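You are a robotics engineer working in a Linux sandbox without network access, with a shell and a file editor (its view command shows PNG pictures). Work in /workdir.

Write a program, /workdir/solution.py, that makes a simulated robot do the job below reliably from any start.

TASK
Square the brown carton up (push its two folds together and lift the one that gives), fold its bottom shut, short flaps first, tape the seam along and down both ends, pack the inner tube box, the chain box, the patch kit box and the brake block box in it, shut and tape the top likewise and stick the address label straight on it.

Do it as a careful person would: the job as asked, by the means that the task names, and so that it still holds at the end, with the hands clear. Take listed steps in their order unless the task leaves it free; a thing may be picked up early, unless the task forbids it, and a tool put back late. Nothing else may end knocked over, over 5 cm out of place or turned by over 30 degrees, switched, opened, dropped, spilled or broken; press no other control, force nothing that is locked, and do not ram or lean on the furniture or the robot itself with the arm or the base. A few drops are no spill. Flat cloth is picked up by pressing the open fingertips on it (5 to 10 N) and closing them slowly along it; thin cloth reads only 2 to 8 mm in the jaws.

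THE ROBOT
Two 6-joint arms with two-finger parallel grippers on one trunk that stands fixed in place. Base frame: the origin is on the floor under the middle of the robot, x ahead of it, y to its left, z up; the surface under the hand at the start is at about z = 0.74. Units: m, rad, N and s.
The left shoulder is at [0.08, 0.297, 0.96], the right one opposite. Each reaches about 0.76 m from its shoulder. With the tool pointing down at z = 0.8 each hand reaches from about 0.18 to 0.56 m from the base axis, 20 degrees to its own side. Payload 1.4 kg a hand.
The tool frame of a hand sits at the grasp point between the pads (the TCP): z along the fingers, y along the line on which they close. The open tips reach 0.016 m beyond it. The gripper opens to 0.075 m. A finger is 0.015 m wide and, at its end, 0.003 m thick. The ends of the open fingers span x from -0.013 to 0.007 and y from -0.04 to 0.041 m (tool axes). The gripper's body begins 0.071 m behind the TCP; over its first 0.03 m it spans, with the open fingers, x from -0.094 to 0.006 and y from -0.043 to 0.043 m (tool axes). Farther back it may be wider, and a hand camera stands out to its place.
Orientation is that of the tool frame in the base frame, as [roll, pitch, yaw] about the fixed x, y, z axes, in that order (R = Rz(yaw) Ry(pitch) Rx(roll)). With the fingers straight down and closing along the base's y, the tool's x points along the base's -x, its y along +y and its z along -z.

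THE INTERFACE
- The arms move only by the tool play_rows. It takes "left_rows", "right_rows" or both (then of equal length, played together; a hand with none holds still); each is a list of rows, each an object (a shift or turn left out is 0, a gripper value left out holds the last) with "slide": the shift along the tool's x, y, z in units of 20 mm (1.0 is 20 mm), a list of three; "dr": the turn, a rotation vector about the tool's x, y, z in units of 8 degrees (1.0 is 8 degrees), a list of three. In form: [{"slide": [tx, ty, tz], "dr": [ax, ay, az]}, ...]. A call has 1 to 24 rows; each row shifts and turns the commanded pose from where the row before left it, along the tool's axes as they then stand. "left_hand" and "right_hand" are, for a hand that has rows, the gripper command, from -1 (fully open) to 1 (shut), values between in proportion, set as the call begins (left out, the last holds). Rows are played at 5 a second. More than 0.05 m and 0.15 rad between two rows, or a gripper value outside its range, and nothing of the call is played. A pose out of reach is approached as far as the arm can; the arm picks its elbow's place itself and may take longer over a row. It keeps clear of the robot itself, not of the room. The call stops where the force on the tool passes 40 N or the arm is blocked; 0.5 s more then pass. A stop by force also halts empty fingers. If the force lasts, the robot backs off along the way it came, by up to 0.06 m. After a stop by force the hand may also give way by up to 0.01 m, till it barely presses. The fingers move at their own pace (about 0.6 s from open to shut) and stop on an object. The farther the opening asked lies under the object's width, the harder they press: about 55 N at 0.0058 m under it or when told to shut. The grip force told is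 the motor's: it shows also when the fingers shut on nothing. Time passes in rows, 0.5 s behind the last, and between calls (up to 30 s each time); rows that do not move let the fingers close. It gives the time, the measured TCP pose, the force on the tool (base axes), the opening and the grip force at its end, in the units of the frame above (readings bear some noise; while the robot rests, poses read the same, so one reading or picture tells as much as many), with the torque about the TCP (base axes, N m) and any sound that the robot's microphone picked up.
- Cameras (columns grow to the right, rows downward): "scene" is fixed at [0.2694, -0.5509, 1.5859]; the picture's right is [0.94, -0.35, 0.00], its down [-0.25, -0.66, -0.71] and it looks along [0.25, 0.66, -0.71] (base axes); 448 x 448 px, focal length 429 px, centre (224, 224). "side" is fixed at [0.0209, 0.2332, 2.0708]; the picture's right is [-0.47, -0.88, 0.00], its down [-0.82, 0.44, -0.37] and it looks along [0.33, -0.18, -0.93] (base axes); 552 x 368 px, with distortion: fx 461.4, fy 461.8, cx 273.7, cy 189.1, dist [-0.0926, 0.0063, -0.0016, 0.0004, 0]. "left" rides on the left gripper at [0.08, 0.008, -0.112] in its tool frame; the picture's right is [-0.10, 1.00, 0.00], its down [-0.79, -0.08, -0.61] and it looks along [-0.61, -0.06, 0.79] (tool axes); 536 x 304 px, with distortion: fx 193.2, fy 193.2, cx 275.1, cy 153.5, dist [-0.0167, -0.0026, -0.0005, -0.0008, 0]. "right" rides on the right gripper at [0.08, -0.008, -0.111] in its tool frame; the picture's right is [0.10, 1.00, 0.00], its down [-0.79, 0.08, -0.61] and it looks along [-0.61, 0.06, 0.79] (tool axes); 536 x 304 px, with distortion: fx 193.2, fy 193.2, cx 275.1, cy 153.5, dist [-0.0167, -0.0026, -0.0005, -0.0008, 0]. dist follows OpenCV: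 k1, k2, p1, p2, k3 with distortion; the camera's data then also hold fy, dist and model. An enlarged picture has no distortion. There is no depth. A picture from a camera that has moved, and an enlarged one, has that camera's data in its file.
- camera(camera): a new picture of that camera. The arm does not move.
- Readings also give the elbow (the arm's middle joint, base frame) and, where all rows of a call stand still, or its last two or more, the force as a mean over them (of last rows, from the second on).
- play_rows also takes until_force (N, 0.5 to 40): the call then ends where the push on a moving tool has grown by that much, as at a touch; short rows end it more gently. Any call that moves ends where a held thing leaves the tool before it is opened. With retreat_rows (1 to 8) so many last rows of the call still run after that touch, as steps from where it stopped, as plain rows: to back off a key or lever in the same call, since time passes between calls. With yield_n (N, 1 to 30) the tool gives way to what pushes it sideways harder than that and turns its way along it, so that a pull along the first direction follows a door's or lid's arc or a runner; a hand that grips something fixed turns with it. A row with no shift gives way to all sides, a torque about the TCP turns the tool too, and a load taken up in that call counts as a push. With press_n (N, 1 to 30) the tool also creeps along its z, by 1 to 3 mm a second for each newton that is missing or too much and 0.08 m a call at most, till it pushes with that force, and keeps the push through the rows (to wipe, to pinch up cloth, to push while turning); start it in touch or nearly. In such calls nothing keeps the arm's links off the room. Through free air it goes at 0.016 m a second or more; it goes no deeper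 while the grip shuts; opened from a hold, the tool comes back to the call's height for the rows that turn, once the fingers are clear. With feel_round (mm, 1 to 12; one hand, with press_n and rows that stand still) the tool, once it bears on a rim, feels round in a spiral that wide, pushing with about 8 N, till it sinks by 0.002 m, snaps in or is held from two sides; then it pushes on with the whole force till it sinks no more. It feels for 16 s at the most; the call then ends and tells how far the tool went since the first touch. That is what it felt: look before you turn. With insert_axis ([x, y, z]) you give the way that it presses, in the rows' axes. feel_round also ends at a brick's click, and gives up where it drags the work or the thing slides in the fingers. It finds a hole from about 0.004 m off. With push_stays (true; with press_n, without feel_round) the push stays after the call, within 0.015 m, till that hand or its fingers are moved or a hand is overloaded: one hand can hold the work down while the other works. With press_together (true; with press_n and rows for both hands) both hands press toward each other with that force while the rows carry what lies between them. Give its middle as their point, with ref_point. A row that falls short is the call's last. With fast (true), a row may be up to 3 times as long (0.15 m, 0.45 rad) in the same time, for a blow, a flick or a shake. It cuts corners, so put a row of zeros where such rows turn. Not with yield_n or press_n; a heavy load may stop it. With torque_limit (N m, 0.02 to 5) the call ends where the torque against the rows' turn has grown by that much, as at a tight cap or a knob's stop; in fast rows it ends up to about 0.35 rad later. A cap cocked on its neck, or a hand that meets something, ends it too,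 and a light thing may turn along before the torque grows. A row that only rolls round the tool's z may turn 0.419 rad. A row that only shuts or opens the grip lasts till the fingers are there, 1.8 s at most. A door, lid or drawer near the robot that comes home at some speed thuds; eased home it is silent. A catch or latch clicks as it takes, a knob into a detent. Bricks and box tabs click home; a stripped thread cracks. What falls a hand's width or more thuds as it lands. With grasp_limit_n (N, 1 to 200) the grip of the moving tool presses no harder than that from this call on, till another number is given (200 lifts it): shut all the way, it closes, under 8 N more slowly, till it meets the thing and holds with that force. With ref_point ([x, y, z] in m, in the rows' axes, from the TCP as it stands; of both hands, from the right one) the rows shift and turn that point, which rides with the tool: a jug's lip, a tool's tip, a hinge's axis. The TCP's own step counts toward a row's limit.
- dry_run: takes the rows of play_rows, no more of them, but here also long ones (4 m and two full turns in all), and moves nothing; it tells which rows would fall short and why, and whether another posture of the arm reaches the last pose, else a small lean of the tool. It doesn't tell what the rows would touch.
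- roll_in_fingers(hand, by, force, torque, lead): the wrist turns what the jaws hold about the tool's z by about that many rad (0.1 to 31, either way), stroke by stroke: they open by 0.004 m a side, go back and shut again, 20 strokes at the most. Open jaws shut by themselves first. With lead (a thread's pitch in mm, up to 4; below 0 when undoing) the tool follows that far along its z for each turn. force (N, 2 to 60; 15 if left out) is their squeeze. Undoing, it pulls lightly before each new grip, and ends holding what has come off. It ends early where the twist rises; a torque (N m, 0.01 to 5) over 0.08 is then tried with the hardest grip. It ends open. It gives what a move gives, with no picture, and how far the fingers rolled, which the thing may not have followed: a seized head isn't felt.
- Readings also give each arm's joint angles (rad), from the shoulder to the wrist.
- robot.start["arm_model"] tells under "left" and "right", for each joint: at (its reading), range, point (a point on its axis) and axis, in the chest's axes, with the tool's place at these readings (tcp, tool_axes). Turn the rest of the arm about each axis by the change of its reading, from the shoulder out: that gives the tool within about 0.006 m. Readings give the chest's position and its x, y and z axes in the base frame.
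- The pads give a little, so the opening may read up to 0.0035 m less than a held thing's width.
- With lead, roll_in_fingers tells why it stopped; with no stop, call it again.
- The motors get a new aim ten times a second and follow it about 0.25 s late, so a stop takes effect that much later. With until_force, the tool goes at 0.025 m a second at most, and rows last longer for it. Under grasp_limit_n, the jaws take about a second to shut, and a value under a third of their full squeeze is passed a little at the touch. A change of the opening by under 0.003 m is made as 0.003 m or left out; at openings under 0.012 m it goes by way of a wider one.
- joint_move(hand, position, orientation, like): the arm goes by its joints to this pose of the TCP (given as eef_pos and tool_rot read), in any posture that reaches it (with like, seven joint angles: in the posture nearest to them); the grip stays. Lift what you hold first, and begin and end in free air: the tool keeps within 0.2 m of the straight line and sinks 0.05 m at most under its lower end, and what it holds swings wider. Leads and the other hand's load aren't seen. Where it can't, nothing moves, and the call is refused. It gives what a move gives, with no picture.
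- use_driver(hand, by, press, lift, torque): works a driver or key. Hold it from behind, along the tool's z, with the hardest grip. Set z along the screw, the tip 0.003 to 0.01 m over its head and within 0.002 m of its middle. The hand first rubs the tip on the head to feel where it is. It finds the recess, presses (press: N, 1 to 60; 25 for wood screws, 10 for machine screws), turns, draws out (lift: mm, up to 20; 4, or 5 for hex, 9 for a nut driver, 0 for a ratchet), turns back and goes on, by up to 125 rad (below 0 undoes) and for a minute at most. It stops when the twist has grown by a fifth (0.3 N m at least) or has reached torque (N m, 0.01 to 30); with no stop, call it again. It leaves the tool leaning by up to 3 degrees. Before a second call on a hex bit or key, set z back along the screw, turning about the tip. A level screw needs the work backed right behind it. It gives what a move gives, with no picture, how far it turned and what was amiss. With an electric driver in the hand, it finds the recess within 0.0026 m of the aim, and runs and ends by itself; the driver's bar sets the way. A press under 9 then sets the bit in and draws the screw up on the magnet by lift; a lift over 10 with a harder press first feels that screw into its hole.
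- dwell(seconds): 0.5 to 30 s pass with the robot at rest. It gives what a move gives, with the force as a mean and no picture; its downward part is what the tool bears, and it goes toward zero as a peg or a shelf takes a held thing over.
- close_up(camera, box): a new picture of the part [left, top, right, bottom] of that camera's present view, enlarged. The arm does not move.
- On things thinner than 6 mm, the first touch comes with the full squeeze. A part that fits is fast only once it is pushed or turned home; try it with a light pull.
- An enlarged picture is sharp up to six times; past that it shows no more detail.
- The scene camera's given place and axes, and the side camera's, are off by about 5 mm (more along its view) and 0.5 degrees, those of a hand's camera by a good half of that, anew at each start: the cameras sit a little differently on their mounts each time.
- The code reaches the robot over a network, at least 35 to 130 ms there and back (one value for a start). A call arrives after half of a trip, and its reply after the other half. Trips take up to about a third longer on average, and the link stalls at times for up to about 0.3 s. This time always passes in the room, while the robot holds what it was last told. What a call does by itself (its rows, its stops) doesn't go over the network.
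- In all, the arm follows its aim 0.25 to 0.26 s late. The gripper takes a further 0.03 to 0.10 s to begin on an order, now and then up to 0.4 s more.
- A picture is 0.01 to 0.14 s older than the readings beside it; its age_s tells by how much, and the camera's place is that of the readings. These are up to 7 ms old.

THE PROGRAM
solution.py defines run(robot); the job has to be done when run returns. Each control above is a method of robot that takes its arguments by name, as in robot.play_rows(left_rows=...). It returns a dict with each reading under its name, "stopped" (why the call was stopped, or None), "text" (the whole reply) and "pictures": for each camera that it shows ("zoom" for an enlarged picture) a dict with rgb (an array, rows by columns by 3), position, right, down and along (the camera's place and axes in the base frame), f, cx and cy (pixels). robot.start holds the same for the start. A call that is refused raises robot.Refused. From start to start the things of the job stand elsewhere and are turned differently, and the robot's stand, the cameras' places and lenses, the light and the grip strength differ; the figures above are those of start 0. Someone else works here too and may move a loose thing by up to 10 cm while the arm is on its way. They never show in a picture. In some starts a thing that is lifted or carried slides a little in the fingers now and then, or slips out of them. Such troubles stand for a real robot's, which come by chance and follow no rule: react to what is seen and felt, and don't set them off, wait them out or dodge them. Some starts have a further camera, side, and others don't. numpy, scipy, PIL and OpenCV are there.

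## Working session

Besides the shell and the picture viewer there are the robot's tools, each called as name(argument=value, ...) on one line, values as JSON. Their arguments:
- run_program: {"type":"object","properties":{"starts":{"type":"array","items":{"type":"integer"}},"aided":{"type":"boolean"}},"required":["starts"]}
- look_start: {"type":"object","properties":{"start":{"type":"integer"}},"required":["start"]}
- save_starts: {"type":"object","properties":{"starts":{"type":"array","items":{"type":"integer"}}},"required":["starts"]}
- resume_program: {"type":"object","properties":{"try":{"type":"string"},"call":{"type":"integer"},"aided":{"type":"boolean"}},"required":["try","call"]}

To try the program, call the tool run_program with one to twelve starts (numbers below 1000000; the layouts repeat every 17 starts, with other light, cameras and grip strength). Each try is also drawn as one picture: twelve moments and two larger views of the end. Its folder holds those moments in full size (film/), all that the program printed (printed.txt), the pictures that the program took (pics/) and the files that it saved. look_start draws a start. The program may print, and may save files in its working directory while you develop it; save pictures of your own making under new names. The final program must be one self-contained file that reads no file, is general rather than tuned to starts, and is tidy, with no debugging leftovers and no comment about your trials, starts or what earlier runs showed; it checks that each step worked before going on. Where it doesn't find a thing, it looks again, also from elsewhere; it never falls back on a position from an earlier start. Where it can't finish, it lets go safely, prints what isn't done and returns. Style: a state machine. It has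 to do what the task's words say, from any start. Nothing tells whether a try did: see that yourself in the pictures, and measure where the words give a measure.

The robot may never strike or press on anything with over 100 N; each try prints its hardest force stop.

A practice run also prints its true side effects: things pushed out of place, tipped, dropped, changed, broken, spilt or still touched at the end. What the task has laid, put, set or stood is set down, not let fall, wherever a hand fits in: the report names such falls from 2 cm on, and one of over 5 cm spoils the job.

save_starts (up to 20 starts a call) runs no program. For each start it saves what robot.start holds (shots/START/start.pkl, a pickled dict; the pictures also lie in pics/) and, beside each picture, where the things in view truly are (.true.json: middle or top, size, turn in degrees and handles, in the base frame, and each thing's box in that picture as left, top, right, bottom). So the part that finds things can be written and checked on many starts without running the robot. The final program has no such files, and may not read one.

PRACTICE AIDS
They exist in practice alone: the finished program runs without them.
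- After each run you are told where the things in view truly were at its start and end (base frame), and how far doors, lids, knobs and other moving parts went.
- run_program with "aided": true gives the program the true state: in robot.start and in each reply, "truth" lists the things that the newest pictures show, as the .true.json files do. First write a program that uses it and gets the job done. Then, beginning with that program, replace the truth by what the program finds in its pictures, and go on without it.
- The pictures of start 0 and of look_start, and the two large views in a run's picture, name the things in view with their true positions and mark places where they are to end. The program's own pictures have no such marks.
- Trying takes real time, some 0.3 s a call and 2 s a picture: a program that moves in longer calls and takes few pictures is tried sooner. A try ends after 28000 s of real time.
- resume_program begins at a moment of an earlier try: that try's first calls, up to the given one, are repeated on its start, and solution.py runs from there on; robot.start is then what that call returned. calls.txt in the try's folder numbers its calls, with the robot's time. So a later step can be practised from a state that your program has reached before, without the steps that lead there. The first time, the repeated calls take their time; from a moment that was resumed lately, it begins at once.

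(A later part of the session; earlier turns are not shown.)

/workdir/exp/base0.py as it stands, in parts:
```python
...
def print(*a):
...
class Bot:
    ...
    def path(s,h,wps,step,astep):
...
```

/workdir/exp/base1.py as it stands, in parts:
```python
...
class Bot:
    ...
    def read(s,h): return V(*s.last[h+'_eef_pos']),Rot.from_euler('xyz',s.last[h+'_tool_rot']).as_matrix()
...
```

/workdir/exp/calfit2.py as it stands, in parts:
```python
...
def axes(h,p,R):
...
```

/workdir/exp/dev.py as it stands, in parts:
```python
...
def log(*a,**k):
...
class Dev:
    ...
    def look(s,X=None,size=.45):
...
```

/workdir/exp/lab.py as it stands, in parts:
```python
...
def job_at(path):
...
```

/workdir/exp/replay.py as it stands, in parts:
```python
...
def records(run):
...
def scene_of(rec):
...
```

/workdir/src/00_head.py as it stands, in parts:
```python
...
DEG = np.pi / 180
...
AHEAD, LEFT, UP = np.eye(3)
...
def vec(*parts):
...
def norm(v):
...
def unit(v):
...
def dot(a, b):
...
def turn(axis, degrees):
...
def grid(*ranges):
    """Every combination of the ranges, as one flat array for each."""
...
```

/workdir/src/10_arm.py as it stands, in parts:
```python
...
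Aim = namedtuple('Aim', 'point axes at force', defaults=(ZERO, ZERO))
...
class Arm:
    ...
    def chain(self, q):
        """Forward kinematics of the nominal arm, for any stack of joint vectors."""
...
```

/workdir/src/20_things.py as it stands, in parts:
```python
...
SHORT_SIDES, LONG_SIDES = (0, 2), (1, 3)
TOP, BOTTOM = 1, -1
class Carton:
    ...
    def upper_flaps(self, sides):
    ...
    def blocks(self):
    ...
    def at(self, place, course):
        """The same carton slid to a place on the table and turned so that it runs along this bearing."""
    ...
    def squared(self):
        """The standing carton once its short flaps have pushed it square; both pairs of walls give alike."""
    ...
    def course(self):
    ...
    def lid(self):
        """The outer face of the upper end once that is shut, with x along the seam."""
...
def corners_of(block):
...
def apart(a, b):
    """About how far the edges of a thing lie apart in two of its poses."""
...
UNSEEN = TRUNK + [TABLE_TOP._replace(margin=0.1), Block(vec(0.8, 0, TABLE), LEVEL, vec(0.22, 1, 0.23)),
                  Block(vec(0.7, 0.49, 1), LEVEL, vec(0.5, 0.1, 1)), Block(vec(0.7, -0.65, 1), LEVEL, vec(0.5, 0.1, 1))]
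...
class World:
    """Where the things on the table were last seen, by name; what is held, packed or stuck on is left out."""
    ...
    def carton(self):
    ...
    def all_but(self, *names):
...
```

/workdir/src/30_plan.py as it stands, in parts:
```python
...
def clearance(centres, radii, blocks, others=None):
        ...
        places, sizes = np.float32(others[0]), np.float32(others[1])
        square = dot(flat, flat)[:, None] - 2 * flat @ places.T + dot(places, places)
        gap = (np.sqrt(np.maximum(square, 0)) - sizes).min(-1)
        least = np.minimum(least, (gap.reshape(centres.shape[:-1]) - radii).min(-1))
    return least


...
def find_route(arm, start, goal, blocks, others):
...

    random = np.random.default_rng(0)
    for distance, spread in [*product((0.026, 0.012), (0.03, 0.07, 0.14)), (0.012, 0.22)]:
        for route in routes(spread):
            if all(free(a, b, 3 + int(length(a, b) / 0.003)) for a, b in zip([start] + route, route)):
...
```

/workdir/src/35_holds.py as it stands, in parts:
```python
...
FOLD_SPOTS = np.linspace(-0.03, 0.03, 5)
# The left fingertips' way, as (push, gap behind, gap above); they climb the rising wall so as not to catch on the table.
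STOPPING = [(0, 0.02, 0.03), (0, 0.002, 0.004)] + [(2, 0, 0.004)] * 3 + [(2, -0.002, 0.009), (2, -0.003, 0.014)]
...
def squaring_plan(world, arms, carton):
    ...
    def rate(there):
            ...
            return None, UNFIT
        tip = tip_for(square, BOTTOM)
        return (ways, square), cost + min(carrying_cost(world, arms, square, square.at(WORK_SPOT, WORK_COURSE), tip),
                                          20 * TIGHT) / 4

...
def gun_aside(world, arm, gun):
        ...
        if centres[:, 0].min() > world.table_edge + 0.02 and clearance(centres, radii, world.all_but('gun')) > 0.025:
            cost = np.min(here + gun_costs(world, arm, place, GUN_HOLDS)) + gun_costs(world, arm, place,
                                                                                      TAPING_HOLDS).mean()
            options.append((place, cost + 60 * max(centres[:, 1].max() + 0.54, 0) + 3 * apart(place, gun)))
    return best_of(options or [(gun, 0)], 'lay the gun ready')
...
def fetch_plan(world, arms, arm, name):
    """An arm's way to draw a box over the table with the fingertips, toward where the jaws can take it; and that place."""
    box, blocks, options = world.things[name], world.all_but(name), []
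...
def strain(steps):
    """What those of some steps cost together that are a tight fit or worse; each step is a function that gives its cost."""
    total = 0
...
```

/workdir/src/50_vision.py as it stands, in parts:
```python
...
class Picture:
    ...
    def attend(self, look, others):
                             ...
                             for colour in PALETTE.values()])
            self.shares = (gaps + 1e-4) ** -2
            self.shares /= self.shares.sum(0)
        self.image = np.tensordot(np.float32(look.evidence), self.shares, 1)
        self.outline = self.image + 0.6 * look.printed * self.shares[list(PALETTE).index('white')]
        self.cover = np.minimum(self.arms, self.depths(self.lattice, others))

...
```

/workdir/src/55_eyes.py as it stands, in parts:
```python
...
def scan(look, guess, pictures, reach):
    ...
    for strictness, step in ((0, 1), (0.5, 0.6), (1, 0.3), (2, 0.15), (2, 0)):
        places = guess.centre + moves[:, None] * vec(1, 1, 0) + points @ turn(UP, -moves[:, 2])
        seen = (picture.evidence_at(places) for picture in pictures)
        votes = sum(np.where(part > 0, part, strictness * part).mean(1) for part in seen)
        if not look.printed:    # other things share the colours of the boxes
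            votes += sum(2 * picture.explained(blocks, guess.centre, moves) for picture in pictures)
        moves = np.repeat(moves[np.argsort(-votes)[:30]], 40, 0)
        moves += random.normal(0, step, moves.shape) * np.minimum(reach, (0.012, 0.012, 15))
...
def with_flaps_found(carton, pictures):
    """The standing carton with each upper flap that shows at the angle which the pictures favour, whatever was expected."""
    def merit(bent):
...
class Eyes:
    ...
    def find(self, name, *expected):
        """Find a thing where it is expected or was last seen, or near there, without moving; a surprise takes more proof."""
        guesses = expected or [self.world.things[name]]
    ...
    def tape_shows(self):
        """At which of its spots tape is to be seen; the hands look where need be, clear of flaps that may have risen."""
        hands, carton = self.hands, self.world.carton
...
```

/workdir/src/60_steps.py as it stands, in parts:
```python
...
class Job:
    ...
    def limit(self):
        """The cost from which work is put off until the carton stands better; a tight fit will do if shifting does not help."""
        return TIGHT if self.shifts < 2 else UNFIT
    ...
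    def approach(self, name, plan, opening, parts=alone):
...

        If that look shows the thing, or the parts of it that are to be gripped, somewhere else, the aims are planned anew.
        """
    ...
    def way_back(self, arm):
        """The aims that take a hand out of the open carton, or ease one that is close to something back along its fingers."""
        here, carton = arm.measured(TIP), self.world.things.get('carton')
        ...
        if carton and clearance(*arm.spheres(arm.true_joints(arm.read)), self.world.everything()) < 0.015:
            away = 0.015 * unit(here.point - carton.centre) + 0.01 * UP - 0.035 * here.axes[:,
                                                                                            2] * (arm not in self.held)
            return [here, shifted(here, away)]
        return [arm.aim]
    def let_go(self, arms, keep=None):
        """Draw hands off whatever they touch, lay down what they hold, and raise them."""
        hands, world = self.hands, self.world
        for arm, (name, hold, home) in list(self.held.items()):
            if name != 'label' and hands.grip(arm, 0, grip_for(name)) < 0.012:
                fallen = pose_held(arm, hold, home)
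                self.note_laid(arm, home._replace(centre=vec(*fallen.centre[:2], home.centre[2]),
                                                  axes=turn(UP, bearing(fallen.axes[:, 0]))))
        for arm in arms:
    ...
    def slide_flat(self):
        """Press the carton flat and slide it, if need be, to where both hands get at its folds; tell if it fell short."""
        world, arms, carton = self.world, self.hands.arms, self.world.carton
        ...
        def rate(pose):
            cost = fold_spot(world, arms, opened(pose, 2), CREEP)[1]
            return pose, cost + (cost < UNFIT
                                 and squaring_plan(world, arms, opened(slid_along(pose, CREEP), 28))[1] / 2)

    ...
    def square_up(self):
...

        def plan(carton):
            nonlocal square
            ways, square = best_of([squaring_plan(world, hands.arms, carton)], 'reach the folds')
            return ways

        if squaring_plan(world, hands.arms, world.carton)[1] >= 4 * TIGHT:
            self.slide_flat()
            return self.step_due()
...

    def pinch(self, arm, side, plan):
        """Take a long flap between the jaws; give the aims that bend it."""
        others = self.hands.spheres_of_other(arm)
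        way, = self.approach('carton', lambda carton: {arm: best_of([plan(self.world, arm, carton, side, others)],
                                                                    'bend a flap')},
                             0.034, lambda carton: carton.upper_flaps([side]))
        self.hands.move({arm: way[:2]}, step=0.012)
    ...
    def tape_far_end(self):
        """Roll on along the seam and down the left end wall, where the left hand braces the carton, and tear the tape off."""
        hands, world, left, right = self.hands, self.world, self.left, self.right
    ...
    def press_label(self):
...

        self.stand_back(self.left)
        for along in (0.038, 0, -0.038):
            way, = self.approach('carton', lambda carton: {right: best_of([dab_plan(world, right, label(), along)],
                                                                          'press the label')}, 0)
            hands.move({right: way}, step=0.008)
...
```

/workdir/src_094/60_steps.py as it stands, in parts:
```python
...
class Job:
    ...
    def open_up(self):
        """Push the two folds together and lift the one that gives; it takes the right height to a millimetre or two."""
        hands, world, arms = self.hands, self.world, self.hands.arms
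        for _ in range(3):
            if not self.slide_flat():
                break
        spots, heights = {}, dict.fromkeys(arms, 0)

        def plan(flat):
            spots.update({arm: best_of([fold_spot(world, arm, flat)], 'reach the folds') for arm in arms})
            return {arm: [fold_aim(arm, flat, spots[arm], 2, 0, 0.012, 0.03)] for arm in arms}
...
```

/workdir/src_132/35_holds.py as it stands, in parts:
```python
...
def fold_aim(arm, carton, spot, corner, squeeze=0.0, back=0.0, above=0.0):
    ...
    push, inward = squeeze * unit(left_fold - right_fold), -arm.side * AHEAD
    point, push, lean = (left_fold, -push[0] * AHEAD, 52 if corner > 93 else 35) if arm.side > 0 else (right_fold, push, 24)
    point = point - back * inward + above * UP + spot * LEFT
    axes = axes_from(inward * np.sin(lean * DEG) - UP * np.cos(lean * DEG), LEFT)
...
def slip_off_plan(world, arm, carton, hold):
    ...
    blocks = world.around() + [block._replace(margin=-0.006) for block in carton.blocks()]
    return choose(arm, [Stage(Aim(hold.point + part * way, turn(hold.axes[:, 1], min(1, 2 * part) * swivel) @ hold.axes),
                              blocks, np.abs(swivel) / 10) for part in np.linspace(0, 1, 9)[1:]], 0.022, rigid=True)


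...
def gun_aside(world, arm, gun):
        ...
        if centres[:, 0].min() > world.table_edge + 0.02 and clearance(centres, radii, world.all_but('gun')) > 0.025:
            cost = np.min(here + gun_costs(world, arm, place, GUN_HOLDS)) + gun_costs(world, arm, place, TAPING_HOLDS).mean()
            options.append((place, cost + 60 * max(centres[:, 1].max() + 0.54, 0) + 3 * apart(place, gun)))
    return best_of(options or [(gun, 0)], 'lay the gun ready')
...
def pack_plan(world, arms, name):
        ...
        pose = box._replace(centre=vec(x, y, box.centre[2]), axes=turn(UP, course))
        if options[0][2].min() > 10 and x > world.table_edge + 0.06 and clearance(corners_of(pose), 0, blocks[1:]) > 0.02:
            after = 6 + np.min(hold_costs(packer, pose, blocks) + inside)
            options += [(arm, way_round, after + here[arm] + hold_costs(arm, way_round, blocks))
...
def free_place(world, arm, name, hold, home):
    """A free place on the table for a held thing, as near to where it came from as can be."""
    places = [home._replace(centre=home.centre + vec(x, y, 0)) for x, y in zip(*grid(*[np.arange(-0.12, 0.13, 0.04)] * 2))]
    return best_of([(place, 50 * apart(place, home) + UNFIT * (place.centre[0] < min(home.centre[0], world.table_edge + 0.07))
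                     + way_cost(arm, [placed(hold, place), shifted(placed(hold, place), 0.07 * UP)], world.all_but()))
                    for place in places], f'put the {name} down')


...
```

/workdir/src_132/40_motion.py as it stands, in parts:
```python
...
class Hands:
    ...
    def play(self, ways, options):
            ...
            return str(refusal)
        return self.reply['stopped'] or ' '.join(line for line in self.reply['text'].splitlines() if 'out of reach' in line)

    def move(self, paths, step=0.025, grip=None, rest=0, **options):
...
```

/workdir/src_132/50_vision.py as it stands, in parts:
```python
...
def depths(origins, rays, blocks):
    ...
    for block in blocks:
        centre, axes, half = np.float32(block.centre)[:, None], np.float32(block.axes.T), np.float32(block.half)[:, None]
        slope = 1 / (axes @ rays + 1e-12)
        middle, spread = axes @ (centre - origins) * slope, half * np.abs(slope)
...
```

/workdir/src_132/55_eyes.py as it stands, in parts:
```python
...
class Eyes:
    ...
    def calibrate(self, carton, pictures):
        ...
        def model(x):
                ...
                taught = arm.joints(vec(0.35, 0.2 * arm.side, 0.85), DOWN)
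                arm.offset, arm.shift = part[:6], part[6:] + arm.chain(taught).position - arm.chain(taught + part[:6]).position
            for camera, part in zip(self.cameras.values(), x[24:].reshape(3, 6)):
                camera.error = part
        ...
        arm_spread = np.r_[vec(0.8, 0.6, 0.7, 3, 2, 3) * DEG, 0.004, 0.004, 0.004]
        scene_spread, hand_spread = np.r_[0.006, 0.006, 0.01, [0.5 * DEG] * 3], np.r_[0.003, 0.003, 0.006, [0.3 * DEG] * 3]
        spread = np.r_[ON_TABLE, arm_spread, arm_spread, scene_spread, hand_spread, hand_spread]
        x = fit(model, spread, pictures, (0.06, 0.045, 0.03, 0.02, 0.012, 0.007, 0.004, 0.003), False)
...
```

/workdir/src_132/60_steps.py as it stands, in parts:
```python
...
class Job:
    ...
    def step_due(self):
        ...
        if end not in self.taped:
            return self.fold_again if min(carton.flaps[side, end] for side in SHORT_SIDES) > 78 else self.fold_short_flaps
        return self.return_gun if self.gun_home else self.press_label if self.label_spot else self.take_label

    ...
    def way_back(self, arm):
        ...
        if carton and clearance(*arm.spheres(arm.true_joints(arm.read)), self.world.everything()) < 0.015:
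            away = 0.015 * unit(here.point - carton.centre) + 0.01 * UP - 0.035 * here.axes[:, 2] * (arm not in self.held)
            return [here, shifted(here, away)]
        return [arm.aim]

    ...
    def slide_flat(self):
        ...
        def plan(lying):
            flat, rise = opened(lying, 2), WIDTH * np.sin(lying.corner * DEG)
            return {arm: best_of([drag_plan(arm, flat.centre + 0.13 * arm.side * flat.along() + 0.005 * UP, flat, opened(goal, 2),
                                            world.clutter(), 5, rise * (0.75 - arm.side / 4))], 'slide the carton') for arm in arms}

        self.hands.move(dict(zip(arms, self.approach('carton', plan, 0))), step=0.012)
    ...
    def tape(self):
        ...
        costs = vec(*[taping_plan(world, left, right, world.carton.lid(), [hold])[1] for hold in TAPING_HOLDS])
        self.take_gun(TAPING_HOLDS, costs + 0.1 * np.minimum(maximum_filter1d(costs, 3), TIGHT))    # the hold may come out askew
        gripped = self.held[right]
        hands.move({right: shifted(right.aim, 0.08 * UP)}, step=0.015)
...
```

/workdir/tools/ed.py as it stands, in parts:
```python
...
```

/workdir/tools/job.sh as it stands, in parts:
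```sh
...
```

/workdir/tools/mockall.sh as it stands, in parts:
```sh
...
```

```bash
cd /workdir; cp src_132/*.py src/; cd tools; python3 - <<'EOF'
from ed import *
sub('35',"# The left fingertips' way, as (push, gap behind, gap above); they climb the rising wall so as not to catch on the table.","# The left fingertips' way, as (push, gap behind, gap above); they climb the rising wall, lest they catch on the table.")
sub('35','''    point, push, lean = (left_fold, -push[0] * AHEAD, 52 if corner > 93 else 35) if arm.side > 0 else (right_fold, push, 24)
''','''    point, lean = right_fold, 24
    if arm.side > 0:
        point, push, lean = left_fold, -push[0] * AHEAD, 52 if corner > 93 else 35
''')
sub('35','''        tip = tip_for(square, BOTTOM)
        return (ways, square), cost + min(carrying_cost(world, arms, square, square.at(WORK_SPOT, WORK_COURSE), tip), 20 * TIGHT) / 4
''','''        carrying = carrying_cost(world, arms, square, square.at(WORK_SPOT, WORK_COURSE), tip_for(square, BOTTOM))
        return (ways, square), cost + min(carrying, 20 * TIGHT) / 4
''')
sub('35','''    return choose(arm, [Stage(Aim(hold.point + part * way, turn(hold.axes[:, 1], min(1, 2 * part) * swivel) @ hold.axes),
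                              blocks, np.abs(swivel) / 10) for part in np.linspace(0, 1, 9)[1:]], 0.022, rigid=True)
''','''    stages = [Stage(Aim(hold.point + part * way, turn(hold.axes[:, 1], min(1, 2 * part) * swivel) @ hold.axes),
                    blocks, np.abs(swivel) / 10) for part in np.linspace(0, 1, 9)[1:]]
    return choose(arm, stages, 0.022, rigid=True)
''')
sub('35','''            cost = np.min(here + gun_costs(world, arm, place, GUN_HOLDS)) + gun_costs(world, arm, place, TAPING_HOLDS).mean()
''','''            cost = np.min(here + gun_costs(world, arm, place, GUN_HOLDS))
            cost += gun_costs(world, arm, place, TAPING_HOLDS).mean()
''')
sub('35','''        if options[0][2].min() > 10 and x > world.table_edge + 0.06 and clearance(corners_of(pose), 0, blocks[1:]) > 0.02:
''','''        if (options[0][2].min() > 10 and x > world.table_edge + 0.06
                and clearance(corners_of(pose), 0, blocks[1:]) > 0.02):
''')
sub('35','"""An arm\'s way to draw a box over the table with the fingertips, toward where the jaws can take it; and that place."""','"""An arm\'s way to draw a box with the fingertips toward where the jaws can take it; and that place."""')
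sub('35','"""What those of some steps cost together that are a tight fit or worse; each step is a function that gives its cost."""','"""The cost of those steps that are a tight fit or worse; each step is a function that gives its cost."""')
sub('35','''    places = [home._replace(centre=home.centre + vec(x, y, 0)) for x, y in zip(*grid(*[np.arange(-0.12, 0.13, 0.04)] * 2))]
    return best_of([(place, 50 * apart(place, home) + UNFIT * (place.centre[0] < min(home.centre[0], world.table_edge + 0.07))
                     + way_cost(arm, [placed(hold, place), shifted(placed(hold, place), 0.07 * UP)], world.all_but()))
                    for place in places], f'put the {name} down')
''','''    def cost(place):
        way = [placed(hold, place), shifted(placed(hold, place), 0.07 * UP)]
        on_edge = place.centre[0] < min(home.centre[0], world.table_edge + 0.07)
        return 50 * apart(place, home) + UNFIT * on_edge + way_cost(arm, way, world.all_but())

    places = [home._replace(centre=home.centre + 0.04 * vec(x, y, 0)) for x, y in product(range(-3, 4), repeat=2)]
    return best_of([(place, cost(place)) for place in places], f'put the {name} down')
''')
sub('40','''        return self.reply['stopped'] or ' '.join(line for line in self.reply['text'].splitlines() if 'out of reach' in line)
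''','''        shortfalls = [line for line in self.reply['text'].splitlines() if 'out of reach' in line]
        return self.reply['stopped'] or ' '.join(shortfalls)
''')
sub('50','''        centre, axes, half = np.float32(block.centre)[:, None], np.float32(block.axes.T), np.float32(block.half)[:, None]
''','''        centre, axes, half = map(np.float32, (block.centre[:, None], block.axes.T, block.half[:, None]))
''')
sub('55','"""The standing carton with each upper flap that shows at the angle which the pictures favour, whatever was expected."""','"""The standing carton with each upper flap at the angle that the pictures favour, whatever was expected."""')
sub('55','''                arm.offset, arm.shift = part[:6], part[6:] + arm.chain(taught).position - arm.chain(taught + part[:6]).position
''','''                arm.offset = part[:6]
                arm.shift = part[6:] + arm.chain(taught).position - arm.chain(taught + arm.offset).position
''')
sub('55','''        scene_spread, hand_spread = np.r_[0.006, 0.006, 0.01, [0.5 * DEG] * 3], np.r_[0.003, 0.003, 0.006, [0.3 * DEG] * 3]
''','''        scene_spread = np.r_[0.006, 0.006, 0.01, [0.5 * DEG] * 3]
        hand_spread = np.r_[0.003, 0.003, 0.006, [0.3 * DEG] * 3]
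''')
sub('55','"""Find a thing where it is expected or was last seen, or near there, without moving; a surprise takes more proof."""','"""Find a thing near where it is expected or was last seen, without moving; a surprise takes more proof."""')
sub('55','"""At which of its spots tape is to be seen; the hands look where need be, clear of flaps that may have risen."""','"""At which spots tape is to be seen; the hands look where need be, clear of flaps that may have risen."""')
sub('60','"""The cost from which work is put off until the carton stands better; a tight fit will do if shifting does not help."""','"""The cost from which work waits until the carton stands better; a tight fit will do if shifting is no help."""')
sub('60','If that look shows the thing, or the parts of it that are to be gripped, somewhere else, the aims are planned anew.','If that look shows the thing, or its parts that are to be gripped, somewhere else, the aims are planned anew.')
sub('60','"""The aims that take a hand out of the open carton, or ease one that is close to something back along its fingers."""','"""The aims that take a hand out of the open carton, or ease it back from something that it is close to."""')
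sub('60','''            away = 0.015 * unit(here.point - carton.centre) + 0.01 * UP - 0.035 * here.axes[:, 2] * (arm not in self.held)
            return [here, shifted(here, away)]
''','''            away = 0.015 * unit(here.point - carton.centre) + 0.01 * UP
            return [here, shifted(here, away - 0.035 * here.axes[:, 2] * (arm not in self.held))]
''')
sub('60','"""Press the carton flat and slide it, if need be, to where both hands get at its folds; tell if it fell short."""','"""If need be, slide the flat carton to where both hands get at its folds; tell whether it fell short."""')
sub('60','"""Roll on along the seam and down the left end wall, where the left hand braces the carton, and tear the tape off."""','"""Roll on along the seam and down the left end wall of the braced carton, and tear the tape off."""')
sub('60','''            return self.fold_again if min(carton.flaps[side, end] for side in SHORT_SIDES) > 78 else self.fold_short_flaps
''','''            folded = min(carton.flaps[side, end] for side in SHORT_SIDES) > 78
            return self.fold_again if folded else self.fold_short_flaps
''')
sub('60','''            cost = fold_spot(world, arms, opened(pose, 2), CREEP)[1]
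            return pose, cost + (cost < UNFIT and squaring_plan(world, arms, opened(slid_along(pose, CREEP), 28))[1] / 2)
''','''            cost, ajar = fold_spot(world, arms, opened(pose, 2), CREEP)[1], opened(slid_along(pose, CREEP), 28)
            return pose, cost + (cost < UNFIT and squaring_plan(world, arms, ajar)[1] / 2)
''')
sub('60','''            return {arm: best_of([drag_plan(arm, flat.centre + 0.13 * arm.side * flat.along() + 0.005 * UP, flat, opened(goal, 2),
                                            world.clutter(), 5, rise * (0.75 - arm.side / 4))], 'slide the carton') for arm in arms}
''','''            drags = {arm: drag_plan(arm, flat.centre + 0.13 * arm.side * flat.along() + 0.005 * UP, flat,
                                    opened(goal, 2), world.clutter(), 5, rise * (0.75 - arm.side / 4)) for arm in arms}
            return {arm: best_of([drags[arm]], 'slide the carton') for arm in arms}
''')
sub('60','''        hands, world = self.hands, self.world
        goal = self.work_place(world.carton.squared(), lambda pose: truing_plan(world, hands.arms, world.carton, pose)[1])
        ways = self.approach('carton', lambda carton: best_of([truing_plan(world, hands.arms, carton, goal)], 'square the carton'),
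                             0.034, lambda carton: carton.upper_flaps(SHORT_SIDES))
        paths = dict(zip(hands.arms, ways))
''','''        hands, world, arms = self.hands, self.world, self.hands.arms
        goal = self.work_place(world.carton.squared(), lambda pose: truing_plan(world, arms, world.carton, pose)[1])

        def plan(carton):
            return best_of([truing_plan(world, arms, carton, goal)], 'square the carton')

        paths = dict(zip(arms, self.approach('carton', plan, 0.034, lambda carton: carton.upper_flaps(SHORT_SIDES))))
''')
sub('60','''    def pinch(self, arm, side, plan):
        """Take a long flap between the jaws; give the aims that bend it."""
        others = self.hands.spheres_of_other(arm)
        way, = self.approach('carton', lambda carton: {arm: best_of([plan(self.world, arm, carton, side, others)], 'bend a flap')},
                             0.034, lambda carton: carton.upper_flaps([side]))
''','''    def pinch(self, arm, side, bend):
        """Take a long flap between the jaws; give the aims that bend it."""
        def plan(carton):
            return {arm: best_of([bend(self.world, arm, carton, side, others)], 'bend a flap')}

        others = self.hands.spheres_of_other(arm)
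        way, = self.approach('carton', plan, 0.034, lambda carton: carton.upper_flaps([side]))
''')
sub('60','''        self.take_gun(TAPING_HOLDS, costs + 0.1 * np.minimum(maximum_filter1d(costs, 3), TIGHT))    # the hold may come out askew
''','''        askew = np.minimum(maximum_filter1d(costs, 3), TIGHT)   # a hold may come out like the one next to it
        self.take_gun(TAPING_HOLDS, costs + 0.1 * askew)
''')
sub('60','''        self.stand_back(self.left)
        for along in (0.038, 0, -0.038):
            way, = self.approach('carton', lambda carton: {right: best_of([dab_plan(world, right, label(), along)], 'press the label')}, 0)
''','''        def plan(carton):
            return {right: best_of([dab_plan(world, right, label(), along)], 'press the label')}

        self.stand_back(self.left)
        for along in (0.038, 0, -0.038):
            way, = self.approach('carton', plan, 0)
''')
EOF
python3 wrap.py; cd ..; cat src/*.py | awk 'length>120' | wc -l; tools/job.sh "None,troubles=0"; tools/mockall.sh 15 9
```

```text
0
15: 33 PRINT Done.  cpu 126.6
9: 30 PRINT Done.  cpu 109.3
```

```bash
cd /workdir; cp -r src src_133; tools/job.sh "None,troubles=7"; df -h /workdir | tail -1
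```

```text
/dev/vda        252G  9.8G   72G  12% /
```

run_program(starts=[152,153,154,156,157,158,159,160,161,162], aided=true)

```text
start 152: the simulator could not run this start; take another

start 153: the program ran to its end; ended at 1648 s after 955 calls; force stops 0; side effects: none; picture: runs/133_start153/film.png
truly, at the start (base frame, m): brown carton middle [0.45, 0.01, 0.742], turned -90.0 degrees; inner tube box middle [0.333, 0.246, 0.761], turned 156.0 degrees; brown carton inside top [0.405, 0.01, 0.823], turned -90.0 degrees; chain box middle [0.392, 0.388, 0.755], turned 113.0 degrees; patch kit box middle [0.627, 0.092, 0.752], turned 46.0 degrees; brake block box middle [0.491, 0.398, 0.755], turned 154.0 degrees; address label middle [0.625, 0.24, 0.815], turned -90.0 degrees; brown carton left bottom flap middle [0.363, 0.04, 0.748], turned to 0.0 degrees (shut 90.0, open 0.0); red tape gun middle [0.498, -0.383, 0.769], turned 5.0 degrees; brown carton front bottom flap middle [0.359, 0.01, 0.742], turned to 0.0 degrees (shut 90.0, open 0.0); brown carton left wall middle [0.45, 0.04, 0.748], turned to 2.0 degrees (shut 90.0, open 0.0); brown carton right bottom flap middle [0.362, -0.18, 0.745], turned to -0.0 degrees (shut 90.0, open 0.0); brown carton back bottom flap middle [0.359, -0.15, 0.751], turned to 0.0 degrees (shut 90.0, open 0.0); brown carton right wall middle [0.45, -0.18, 0.745], turned to 2.0 degrees (shut 90.0, open 0.0); brown carton left top flap middle [0.537, 0.04, 0.748], turned to 0.0 degrees (shut 90.0, open 0.0); brown carton back wall middle [0.45, -0.15, 0.751], turned to 178.0 degrees (shut 90.0, open 0.0)
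truly, at the end (base frame, m): brown carton middle [0.478, -0.097, 0.792], turned -92.0 degrees; inner tube box middle [0.393, -0.147, 0.768], turned 87.0 degrees; brown carton inside top [0.397, -0.094, 0.748], turned -92.0 degrees; chain box middle [0.401, -0.031, 0.762], turned 86.0 degrees; patch kit box middle [0.392, -0.153, 0.801], turned -93.0 degrees; brake block box middle [0.398, -0.033, 0.792], turned -93.0 degrees; address label middle [0.356, -0.095, 0.845], turned 178.0 degrees; brown carton right top flap middle [0.394, -0.165, 0.839], turned to 90.0 degrees (shut 90.0, open 0.0); brown carton back top flap middle [0.355, -0.092, 0.843], turned to 90.3 degrees (shut 90.0, open 0.0); brown carton right wall middle [0.392, -0.205, 0.792], turned to 90.2 degrees (shut 90.0, open 0.0); brown carton front top flap middle [0.438, -0.096, 0.843], turned to 90.2 degrees (shut 90.0, open 0.0)
truly, parts that move: brown carton left bottom flap turns from 90 (shut) to 0 (open) degrees: 0 at the start, 0 to 111.9 on the way, 89.7 at the end; brown carton front bottom flap turns from 90 (shut) to 0 (open) degrees: 0 at the start, 0 to 90.3 on the way, 90 at the end; brown carton left wall turns from 90 (shut) to 0 (open) degrees: 2 at the start, 2 to 135 on the way, 90.2 at the end; brown carton right bottom flap turns from 90 (shut) to 0 (open) degrees: -0 at the start, -0 to 111.4 on the way, 89.7 at the end; brown carton back bottom flap turns from 90 (shut) to 0 (open) degrees: 0 at the start, 0 to 90.3 on the way, 90 at the end; brown carton right wall turns from 90 (shut) to 0 (open) degrees: 2 at the start, 2 to 135 on the way, 90.2 at the end; brown carton left top flap turns from 90 (shut) to 0 (open) degrees: 0 at the start, 0 to 108.7 on the way, 90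 at the end; brown carton back wall turns from 90 (shut) to 0 (open) degrees: 178 at the start, 45 to 178 on the way, 89.8 at the end
Done.

start 154: the program ran to its end; ended at 1632 s after 927 calls; force stops 0; side effects: none; picture: runs/133_start154/film.png
truly, at the start (base frame, m): brown carton middle [0.352, -0.032, 0.742], turned -91.0 degrees; inner tube box middle [0.38, 0.217, 0.761], turned 26.0 degrees; brown carton inside top [0.307, -0.031, 0.823], turned -91.0 degrees; chain box middle [0.356, 0.404, 0.755], turned 135.0 degrees; patch kit box middle [0.491, 0.152, 0.752], turned -108.0 degrees; brake block box middle [0.466, 0.344, 0.755], turned -97.0 degrees; address label middle [0.599, 0.275, 0.815], turned -95.0 degrees; brown carton left bottom flap middle [0.265, 0.0, 0.748], turned to 0.0 degrees (shut 90.0, open 0.0); brown carton front bottom flap middle [0.26, -0.03, 0.742], turned to 0.0 degrees (shut 90.0, open 0.0); brown carton left wall middle [0.352, -0.002, 0.748], turned to 2.0 degrees (shut 90.0, open 0.0); brown carton back bottom flap middle [0.257, -0.19, 0.751], turned to 0.0 degrees (shut 90.0, open 0.0); brown carton back wall middle [0.348, -0.192, 0.751], turned to 178.0 degrees (shut 90.0, open 0.0); brown carton right bottom flap middle [0.26, -0.22, 0.745], turned to -0.0 degrees (shut 90.0, open 0.0); brown carton left top flap middle [0.44, -0.004, 0.748], turned to 0.0 degrees (shut 90.0, open 0.0); brown carton front top flap middle [0.443, -0.034, 0.742], turned to 0.0 degrees (shut 90.0, open 0.0); brown carton right wall middle [0.348, -0.222, 0.745], turned to 2.0 degrees (shut 90.0, open 0.0)
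truly, at the end (base frame, m): brown carton middle [0.478, -0.1, 0.792], turned -96.0 degrees; inner tube box middle [0.39, -0.146, 0.768], turned -97.0 degrees; chain box middle [0.401, -0.033, 0.762], turned -97.0 degrees; patch kit box middle [0.389, -0.154, 0.801], turned 84.0 degrees; brake block box middle [0.404, -0.036, 0.792], turned 83.0 degrees; address label middle [0.349, -0.095, 0.845], turned 174.0 degrees; brown carton right top flap middle [0.387, -0.164, 0.839], turned to 90.0 degrees (shut 90.0, open 0.0); brown carton back top flap middle [0.355, -0.091, 0.843], turned to 90.3 degrees (shut 90.0, open 0.0); brown carton right wall middle [0.384, -0.205, 0.792], turned to 88.2 degrees (shut 90.0, open 0.0); brown carton front top flap middle [0.437, -0.096, 0.843], turned to 90.1 degrees (shut 90.0, open 0.0)
truly, parts that move: brown carton left bottom flap turns from 90 (shut) to 0 (open) degrees: 0 at the start, 0 to 116.6 on the way, 89.7 at the end; brown carton front bottom flap turns from 90 (shut) to 0 (open) degrees: 0 at the start, -1.5 to 90.3 on the way, 90 at the end; brown carton left wall turns from 90 (shut) to 0 (open) degrees: 2 at the start, 2 to 135 on the way, 88.2 at the end; brown carton back bottom flap turns from 90 (shut) to 0 (open) degrees: 0 at the start, -2 to 90.3 on the way, 90 at the end; brown carton back wall turns from 90 (shut) to 0 (open) degrees: 178 at the start, 45 to 178 on the way, 91.8 at the end; brown carton right bottom flap turns from 90 (shut) to 0 (open) degrees: -0 at the start, -0 to 111 on the way, 89.7 at the end; brown carton left top flap turns from 90 (shut) to 0 (open) degrees: 0 at the start, 0 to 109.3 on the way, 90 at the end; brown carton front top flap turns from 90 (shut) to 0 (open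) degrees: 0 at the start, -0.5 to 90.3 on the way, 90.1 at the end
Done.

start 156: the simulator could not run this start; take another

start 157: the simulator could not run this start; take another

start 158: the simulator could not run this start; take another

start 159: the program ran to its end; ended at 1677 s after 995 calls; force stops 0; side effects: none; picture: runs/133_start159/film.png
truly, at the start (base frame, m): brown carton middle [0.401, -0.016, 0.742], turned -68.0 degrees; inner tube box middle [0.291, 0.16, 0.761], turned 15.0 degrees; brown carton inside top [0.36, -0.033, 0.823], turned -68.0 degrees; chain box middle [0.304, 0.29, 0.755], turned -19.0 degrees; patch kit box middle [0.416, 0.18, 0.752], turned -109.0 degrees; brake block box middle [0.445, 0.312, 0.755], turned 15.0 degrees; address label middle [0.603, 0.174, 0.815], turned -59.0 degrees; brown carton left bottom flap middle [0.309, -0.022, 0.748], turned to 0.0 degrees (shut 90.0, open 0.0); brown carton front bottom flap middle [0.317, -0.051, 0.742], turned to 0.0 degrees (shut 90.0, open 0.0); brown carton left wall middle [0.39, 0.012, 0.748], turned to 2.0 degrees (shut 90.0, open 0.0); brown carton back bottom flap middle [0.378, -0.199, 0.751], turned to 0.0 degrees (shut 90.0, open 0.0); brown carton left top flap middle [0.47, 0.045, 0.748], turned to 0.0 degrees (shut 90.0, open 0.0); brown carton front top flap middle [0.485, 0.019, 0.742], turned to 0.0 degrees (shut 90.0, open 0.0); brown carton back wall middle [0.462, -0.164, 0.751], turned to 178.0 degrees (shut 90.0, open 0.0); brown carton back top flap middle [0.546, -0.129, 0.751], turned to 0.0 degrees (shut 90.0, open 0.0); label feeder middle [0.625, 0.187, 0.777], turned -59.0 degrees
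truly, at the end (base frame, m): brown carton middle [0.483, -0.109, 0.792], turned -91.0 degrees; inner tube box middle [0.401, -0.161, 0.768], turned 89.0 degrees; brown carton inside top [0.401, -0.108, 0.748], turned -91.0 degrees; patch kit box middle [0.402, -0.169, 0.801], turned -90.0 degrees; brake block box middle [0.403, -0.046, 0.792], turned -90.0 degrees; address label middle [0.361, -0.116, 0.845], turned 179.0 degrees; brown carton right top flap middle [0.4, -0.179, 0.839], turned to 89.9 degrees (shut 90.0, open 0.0); brown carton back top flap middle [0.36, -0.108, 0.843], turned to 90.2 degrees (shut 90.0, open 0.0); brown carton right wall middle [0.399, -0.22, 0.792], turned to 89.6 degrees (shut 90.0, open 0.0); brown carton front top flap middle [0.443, -0.108, 0.843], turned to 90.1 degrees (shut 90.0, open 0.0); brown carton back wall middle [0.32, -0.107, 0.792], turned to 90.4 degrees (shut 90.0, open 0.0)
truly, parts that move: brown carton left bottom flap turns from 90 (shut) to 0 (open) degrees: 0 at the start, -3.1 to 115.7 on the way, 89.7 at the end; brown carton front bottom flap turns from 90 (shut) to 0 (open) degrees: 0 at the start, -0.2 to 90.3 on the way, 90 at the end; brown carton left wall turns from 90 (shut) to 0 (open) degrees: 2 at the start, 2 to 135 on the way, 89.6 at the end; brown carton back bottom flap turns from 90 (shut) to 0 (open) degrees: 0 at the start, -2 to 90.3 on the way, 90 at the end; brown carton left top flap turns from 90 (shut) to 0 (open) degrees: 0 at the start, 0 to 108.4 on the way, 89.9 at the end; brown carton front top flap turns from 90 (shut) to 0 (open) degrees: 0 at the start, -2.8 to 90.3 on the way, 90.1 at the end; brown carton back wall turns from 90 (shut) to 0 (open) degrees: 178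 at the start, 45 to 178 on the way, 90.4 at the end; brown carton back top flap turns from 90 (shut) to 0 (open) degrees: 0 at the start, -0.1 to 90.3 on the way, 90.2 at the end
Done.

start 160: the simulator could not run this start; take another

start 161: the simulator could not run this start; take another

start 162: the simulator could not run this start; take another
```

```bash
cd /workdir; ls -d runs/133_*; for r in runs/133_*; do echo "$r: $(ls $r | wc -l) $(tail -1 $r/log.txt 2>/dev/null | cut -c1-150) $(stat -c %y $r | cut -c12-19)"; done; python3 tools/sum.py 133 | cut -c1-200; free -m; uptime; ps aux --sort=-%cpu | head -5 | cut -c1-150
```

```text
runs/133_start152
runs/133_start153
runs/133_start154
runs/133_start156
runs/133_start157
runs/133_start158
runs/133_start159
runs/133_start160
runs/133_start161
runs/133_start162
runs/133_start152: 5 common [0. 0. 0.] edge 0.260 wall 0.525 [-1.  -0.5  0.1  0.   1.  -0.9] [ 0.2 -0.1 -0.3 -0.7 -1.5  2.3] 12:04:03
runs/133_start153: 40 === end #955 12:49:31
runs/133_start154: 39 === end #927 12:49:35
runs/133_start156: 5 common [-5.032  1.367  0.   ] edge 0.265 wall 0.435 [ 0.2  0.2 -0.1  1.6 -0.7 -4.6] [-0.4  0.8 -1.3  6.7  0.8  1.6] 12:03:28
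runs/133_start157: 5 common [-5.995  1.47   0.   ] edge 0.215 wall 0.490 [ 0.5  0.9 -1.   3.6 -2.1 -3.2] [ 0.3  0.3  0.4 -1.   0.6  0.5] 12:13:13
runs/133_start158: 5 common [0. 0. 0.] edge 0.220 wall 0.490 [ 0.3  0.2 -0.1 -2.1 -0.   0.3] [ 1.1  0.4 -0.5 -2.5 -0.5 -1.9] 12:04:11
runs/133_start159: 42 === end #995 12:50:27
runs/133_start160: 5 common [0. 0. 0.] edge 0.315 wall 0.475 [-0.6 -0.2 -0.5 -0.1  0.  -0.1] [ 0.   0.3 -0.2 -2.4 -0.4  1.3] 12:03:37
runs/133_start161: 5 common [0. 0. 0.] edge 0.220 wall 0.480 [ 0.2  0.6  0.4  0.2 -0.9  0.7] [ 1.5  0.4 -0.7  0.6 -2.   2.9] 12:13:08
runs/133_start162: 5 common [-7.313 -3.905  0.   ] edge 0.260 wall 0.420 [-0.4 -0.4  0.   3.6 -0.9 -1.8] [-0.3  0.6 -0.6 -0.8  0.9  1.1] 12:13:04
## 133_start152 #0 survey t=0 cpu=0  flags 0
## 133_start153 #951 finish t=1638 cpu=200  flags 5
   #620 take_box brake block box [0.547 0.323 0.755] -30 | off 106 sl 1.69/0.07 0s -4 +4 +0 yaw-1.1
## 133_start154 #924 finish t=1625 cpu=208  flags 13
   #572 None ["left hand out of reach, approached as far as the arm can: row 1 (row 1: the arm can't take that pose from this posture; short by 0.0 m and 0.052 rad)"]
   #783 None ['left hand out of reach, approached as far as the arm can: row 12 (row 12: the arm would meet the other arm; short by 0.006 m and 0.017 rad)']
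   #786 None ['left hand out of reach, approached as far as the arm can: row 9 (row 9: the arm would meet the other arm; short by 0.003 m and 0.017 rad)']
## 133_start156 #0 survey t=0 cpu=0  flags 0
## 133_start157 #0 survey t=0 cpu=0  flags 0
## 133_start158 #0 survey t=0 cpu=0  flags 0
## 133_start159 #992 finish t=1670 cpu=200  flags 1
   #484 None ["left hand out of reach, approached as far as the arm can: row 1 (row 1: the arm can't take that pose from this posture; short by 0.0 m and 0.052 rad)"]
   #610 None ["left hand out of reach, approached as far as the arm can: row 1 (row 1: the arm can't take that pose from this posture; short by 0.0 m and 0.052 rad)"]
## 133_start160 #0 survey t=0 cpu=0  flags 0
## 133_start161 #0 survey t=0 cpu=0  flags 0
## 133_start162 #0 survey t=0 cpu=0  flags 0
               total        used        free      shared  buff/cache   available
Mem:            3984         396        3117          13         740        3588
Swap:              0           0           0
 12:51:00 up 16:31,  0 users,  load average: 0.09, 0.20, 1.51
USER       PID %CPU %MEM    VSZ   RSS TTY      STAT START   TIME COMMAND
root         1  0.4  0.3  67372 15332 ?        S<Ll Jan03   4:20 /process_api --firecracker-init --addr 0.0.0.0:2024 --max-ws-buffer-size 32768 --bloc
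root     16368  0.2  0.0      0     0 ?        I    12:13   0:05 [kdamond.0]
root        51  0.0  0.0      0     0 ?        S    Jan03   0:44 [kswapd0]cp: cannot stat '/workdir/runs/133_start152/film': No such file or directory
cp: cannot stat '/workdir/runs/133_start156/film': No such file or directory
cp: cannot stat '/workdir/runs/133_start157/film': No such file or directory
cp: cannot stat '/workdir/runs/133_start158/film': No such file or directory
cp: cannot stat '/workdir/runs/133_start160/film': No such file or directory
cp: cannot stat '/workdir/runs/133_start161/film': No such file or directory
cp: cannot stat '/workdir/runs/133_start162/film': No such file or directory
```

```bash
cd /workdir; ls -la runs/133_start152/.link runs/133_start157/.link | head -12; cat > exp/mem.py <<'EOF'
import resource,tracemalloc
def rss(): return resource.getrusage(resource.RUSAGE_SELF).ru_maxrss//1024
exec(open('/workdir/exp/replay.py').read()); print('import',rss())
rec=[r for r in records('133_start153') if r['who']=='take_in'][0]
r,E,P=scene_of(rec); print('pics',len(P),[p.colours.shape for p in P[:5]],rss())
for p in P: del p.rgb
tracemalloc.start()
def wrapf(name):
    f=globals()[name]
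    def g(*a,**k):
        tracemalloc.reset_peak(); b=tracemalloc.get_traced_memory()[0]; t=time.time(); o=f(*a,**k); PK[name]=max(PK.get(name,0),(tracemalloc.get_traced_memory()[1]-b)>>20); TT[name]=TT.get(name,0)+time.time()-t; return o
    globals()[name]=g
PK={};TT={}; wrapf('scan'); wrapf('fit')
E.world=World(); t=time.time(); Eyes.take_in(E,P); print(PK,TT,rss(),time.time()-t,tracemalloc.get_traced_memory()[0]>>20)
EOF
OMP_NUM_THREADS=1 python3 exp/mem.py 2>&1 | tail -4 | cut -c1-250; cat > exp/t.py <<'EOF'
import resource
def rss(): return resource.getrusage(resource.RUSAGE_SELF).ru_maxrss//1024
exec(open('/workdir/exp/lab.py').read()); log=lambda *a:0
J=job_at('131_start148/state192.pkl'); W=J.world; print(rss())
print(strain(J.work_on(W.carton)),rss())
r,E,P=scene_of(records('131_start148')[40]); E.viewpoints(E.hands.left,WORKSPACE,UNSEEN,8); print(rss())
print(squeeze_plan(W,J.left,tipping(W.carton,W.carton,90))[1],rss())
EOF
OMP_NUM_THREADS=1 python3 exp/t.py
```

```text
runs/133_start152/.link:
total 724
drwxr-xr-x 2 agent agent 4096 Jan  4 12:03 .
drwxr-xr-x 5 agent agent 4096 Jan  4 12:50 ..
-rw-r--r-- 1 agent agent 6123 Jan  1  1970 answer0
-rw-r--r-- 1 agent agent 4608 Jan  1  1970 answer1
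-rw-r--r-- 1 agent agent 4606 Jan  1  1970 answer10
-rw-r--r-- 1 agent agent 4476 Jan  1  1970 answer11
-rw-r--r-- 1 agent agent 2991 Jan  1  1970 answer12
-rw-r--r-- 1 agent agent 4591 Jan  1  1970 answer13
-rw-r--r-- 1 agent agent 4465 Jan  1  1970 answer14
-rw-r--r-- 1 agent agent 3070 Jan  1  1970 answer15
  File "/workdir/exp/mem.py", line 4, in <module>
    rec=[r for r in records('133_start153') if r['who']=='take_in'][0]
                                               ~^^^^^^^
KeyError: 'who'
103
7581.459406479543 235Traceback (most recent call last):
  File "/workdir/exp/t.py", line 6, in <module>
    r,E,P=scene_of(records('131_start148')[40]); E.viewpoints(E.hands.left,WORKSPACE,UNSEEN,8); print(rss())
                                                 ~~~~~~~~~~~~^^^^^^^^^^^^^^^^^^^^^^^^^^^^^^^^^
  File "<string>", line 1946, in viewpoints
  File "<string>", line 1459, in spheres_of_other
AttributeError: 'Hands' object has no attribute 'caution'
```

```bash
cd /workdir; sed -i "s/r\['who'\]=='take_in'/r.get('who')=='take_in'/" exp/mem.py; OMP_NUM_THREADS=1 python3 exp/mem.py 2>&1 | tail -4 | cut -c1-250; sed -i 's/; E.viewpoints/; E.hands.caution=0; E.viewpoints/' exp/t.py; OMP_NUM_THREADS=1 python3 exp/t.py; du -sh runs/133_start153 runs/133_start153/.link; cat > exp/t2.py <<'EOF'
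import time
exec(open('/workdir/exp/lab.py').read()); log=lambda *a:0
J=job_at('131_start148/state237.pkl'); W=J.world; c=W.carton.at(WORK_SPOT,87)
t=time.time(); p=time.process_time(); print(strain(J.work_on(c)),time.time()-t,time.process_time()-p)
EOF
OMP_NUM_THREADS=1 python3 exp/t2.py; python3 exp/t2.py
```

```text
import 103
pics 24 [(448, 448, 3), (304, 536, 3), (304, 536, 3), (304, 536, 3), (448, 448, 3)] 181
{'fit': 2, 'scan': 59} {'fit': 19.717699766159058, 'scan': 22.58989667892456} 451 44.94650912284851 207
104
7581.459406479543 235
235
0.0 235
128M	runs/133_start153
0.0 2.45639705657959 2.4557734
0.0 2.540343761444092 3.361907596du: cannot access 'runs/133_start153/.link': No such file or directory
```

```bash
cd /workdir/tools; python3 - <<'EOF'
from ed import *
sub('50','''            self.shares = (gaps + 1e-4) ** -2
            self.shares /= self.shares.sum(0)
        self.image = np.tensordot(np.float32(look.evidence), self.shares, 1)
        self.outline = self.image + 0.6 * look.printed * self.shares[list(PALETTE).index('white')]
''','''            likeness = (gaps + 1e-4) ** -2
            self.shares = np.uint8(likeness * (255 / likeness.sum(0)) + 0.5)
        self.image = self.outline = np.tensordot(np.float32(look.evidence / 255), self.shares, 1)
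        if look.printed:
            self.outline = self.image + np.float32(0.6 / 255) * self.shares[list(PALETTE).index('white')]
''')
sub('55','''    random = np.random.default_rng(0)
    blocks = look.parts(guess)
''','''    def rate(moves):
        places = guess.centre + moves[:, None] * vec(1, 1, 0) + points @ turn(UP, -moves[:, 2])
        seen = (picture.evidence_at(places) for picture in pictures)
        votes = sum(np.where(part > 0, part, strictness * part).mean(1) for part in seen)
        if look.printed:    # other things share the colours of the boxes
            return votes
        return votes + sum(2 * picture.explained(blocks, guess.centre, moves) for picture in pictures)

    random = np.random.default_rng(0)
    blocks = look.parts(guess)
''')
sub('55','''        places = guess.centre + moves[:, None] * vec(1, 1, 0) + points @ turn(UP, -moves[:, 2])
        seen = (picture.evidence_at(places) for picture in pictures)
        votes = sum(np.where(part > 0, part, strictness * part).mean(1) for part in seen)
        if not look.printed:    # other things share the colours of the boxes
            votes += sum(2 * picture.explained(blocks, guess.centre, moves) for picture in pictures)
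''','''        votes = np.concatenate([rate(batch) for batch in moves.reshape(-1, 400, 3)])
''')
sub('30','''        square = dot(flat, flat)[:, None] - 2 * flat @ places.T + dot(places, places)
        gap = (np.sqrt(np.maximum(square, 0)) - sizes).min(-1)
''','''        squares = (dot(batch, batch)[:, None] - 2 * batch @ places.T + dot(places, places)
                   for batch in np.array_split(flat, 1 + len(flat) * len(places) // 100000))
        gap = np.concatenate([(np.sqrt(np.maximum(square, 0)) - sizes).min(-1) for square in squares])
''')
EOF
cd ..;  OMP_NUM_THREADS=1 python3 exp/mem.py 2>&1 | tail -1 | cut -c1-250; OMP_NUM_THREADS=1 python3 exp/t.py; OMP_NUM_THREADS=1 python3 exp/t2.py; python3 -c "import numpy; print(numpy.__version__)"
```

```text
{'fit': 2, 'scan': 4} {'fit': 19.71936273574829, 'scan': 23.074399948120117} 283 45.56421709060669 61
104
7581.459406479543 105
138
0.0 138
0.0 2.342388153076172 2.3418463309999997
2.3.5
```

```bash
cd /workdir; grep -n "=== .*tape_far_end" runs/133_start154/log.txt; cat > exp/t.py <<'EOF'
import re
exec(open('/workdir/exp/lab.py').read()); log=lambda *a:0
for run in sorted(glob.glob('/workdir/runs/13[013]_*')):
  L=open(run+'/log.txt').read(); run=os.path.basename(run)
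  for m in re.findall(r'=== #(\d+) tape_far_end(.*?)(?====)',L,re.S)[1:2]:
    J=job_at('%s/state%s.pkl'%(run,m[0])); W=J.world; slope=J.taping_slope(); left,right=J.hands.arms
    (over,brace),c=brace_plan(W,left,W.carton.lid(),swept(right,J.rolling(*tape_braced(slope))))
    o=swept(right,J.rolling(*tape_along(slope)[-1:])); s=swept(left,[brace],0)
    d=norm(s.told[:,None]-o.told)-s.radii[:,None]-o.radii; d[:,38:-11]=9; i,j=np.unravel_index(d.argmin(),d.shape)
    print(run,'u%.0f'%W.carton.course(),slope,'cost %.1f'%c,'gap %.0f'%(d.min()*1e3),i-len(s.radii),j-len(o.radii),np.round((brace.point-W.carton.lid().centre)@W.carton.lid().axes,3)[:2],m[1].count('other arm;'))
EOF
OMP_NUM_THREADS=1 python3 exp/t.py
```

```text
48:=== #283 tape_far_end t=514 cpu=132 
143:=== #766 tape_far_end t=1370 cpu=198 
130_start143 u86 20 cost 1.4 gap 16 -3 -5 [0.02  0.048] 0
130_start144 u85 20 cost 0.6 gap 31 -5 -4 [0.02  0.048] 0
130_start145 u89 0 cost 0.5 gap 35 -6 -4 [0.02  0.048] 0
130_start146 u86 20 cost 0.8 gap 21 -5 -4 [0.02  0.048] 0
130_start155 u82 20 cost 2.2 gap 17 -3 -5 [-0.06   0.048] 3
131_start148 u87 20 cost 2.0 gap 24 -6 -5 [-0.02   0.048] 0
131_start149 u88 20 cost 1.1 gap 23 -2 -9 [0.02  0.048] 0
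131_start150 u87 25 cost 1.5 gap 22 -2 -9 [-0.02   0.048] 0
131_start151 u86 20 cost 0.6 gap 23 -2 -10 [0.02  0.048] 0
131_start155 u86 20 cost 1.2 gap 20 -5 -4 [0.02  0.048] 0
131_start172 u85 20 cost 1.0 gap 25 -2 -10 [0.02  0.048] 0
133_start153 u88 20 cost 0.6 gap 27 -3 -5 [0.02  0.048] 0
133_start154 u84 25 cost 77.6 gap 12 -3 -6 [0.02  0.048] 2
133_start159 u86 25 cost 1.8 gap 22 -2 -9 [-0.02   0.048] 0
```

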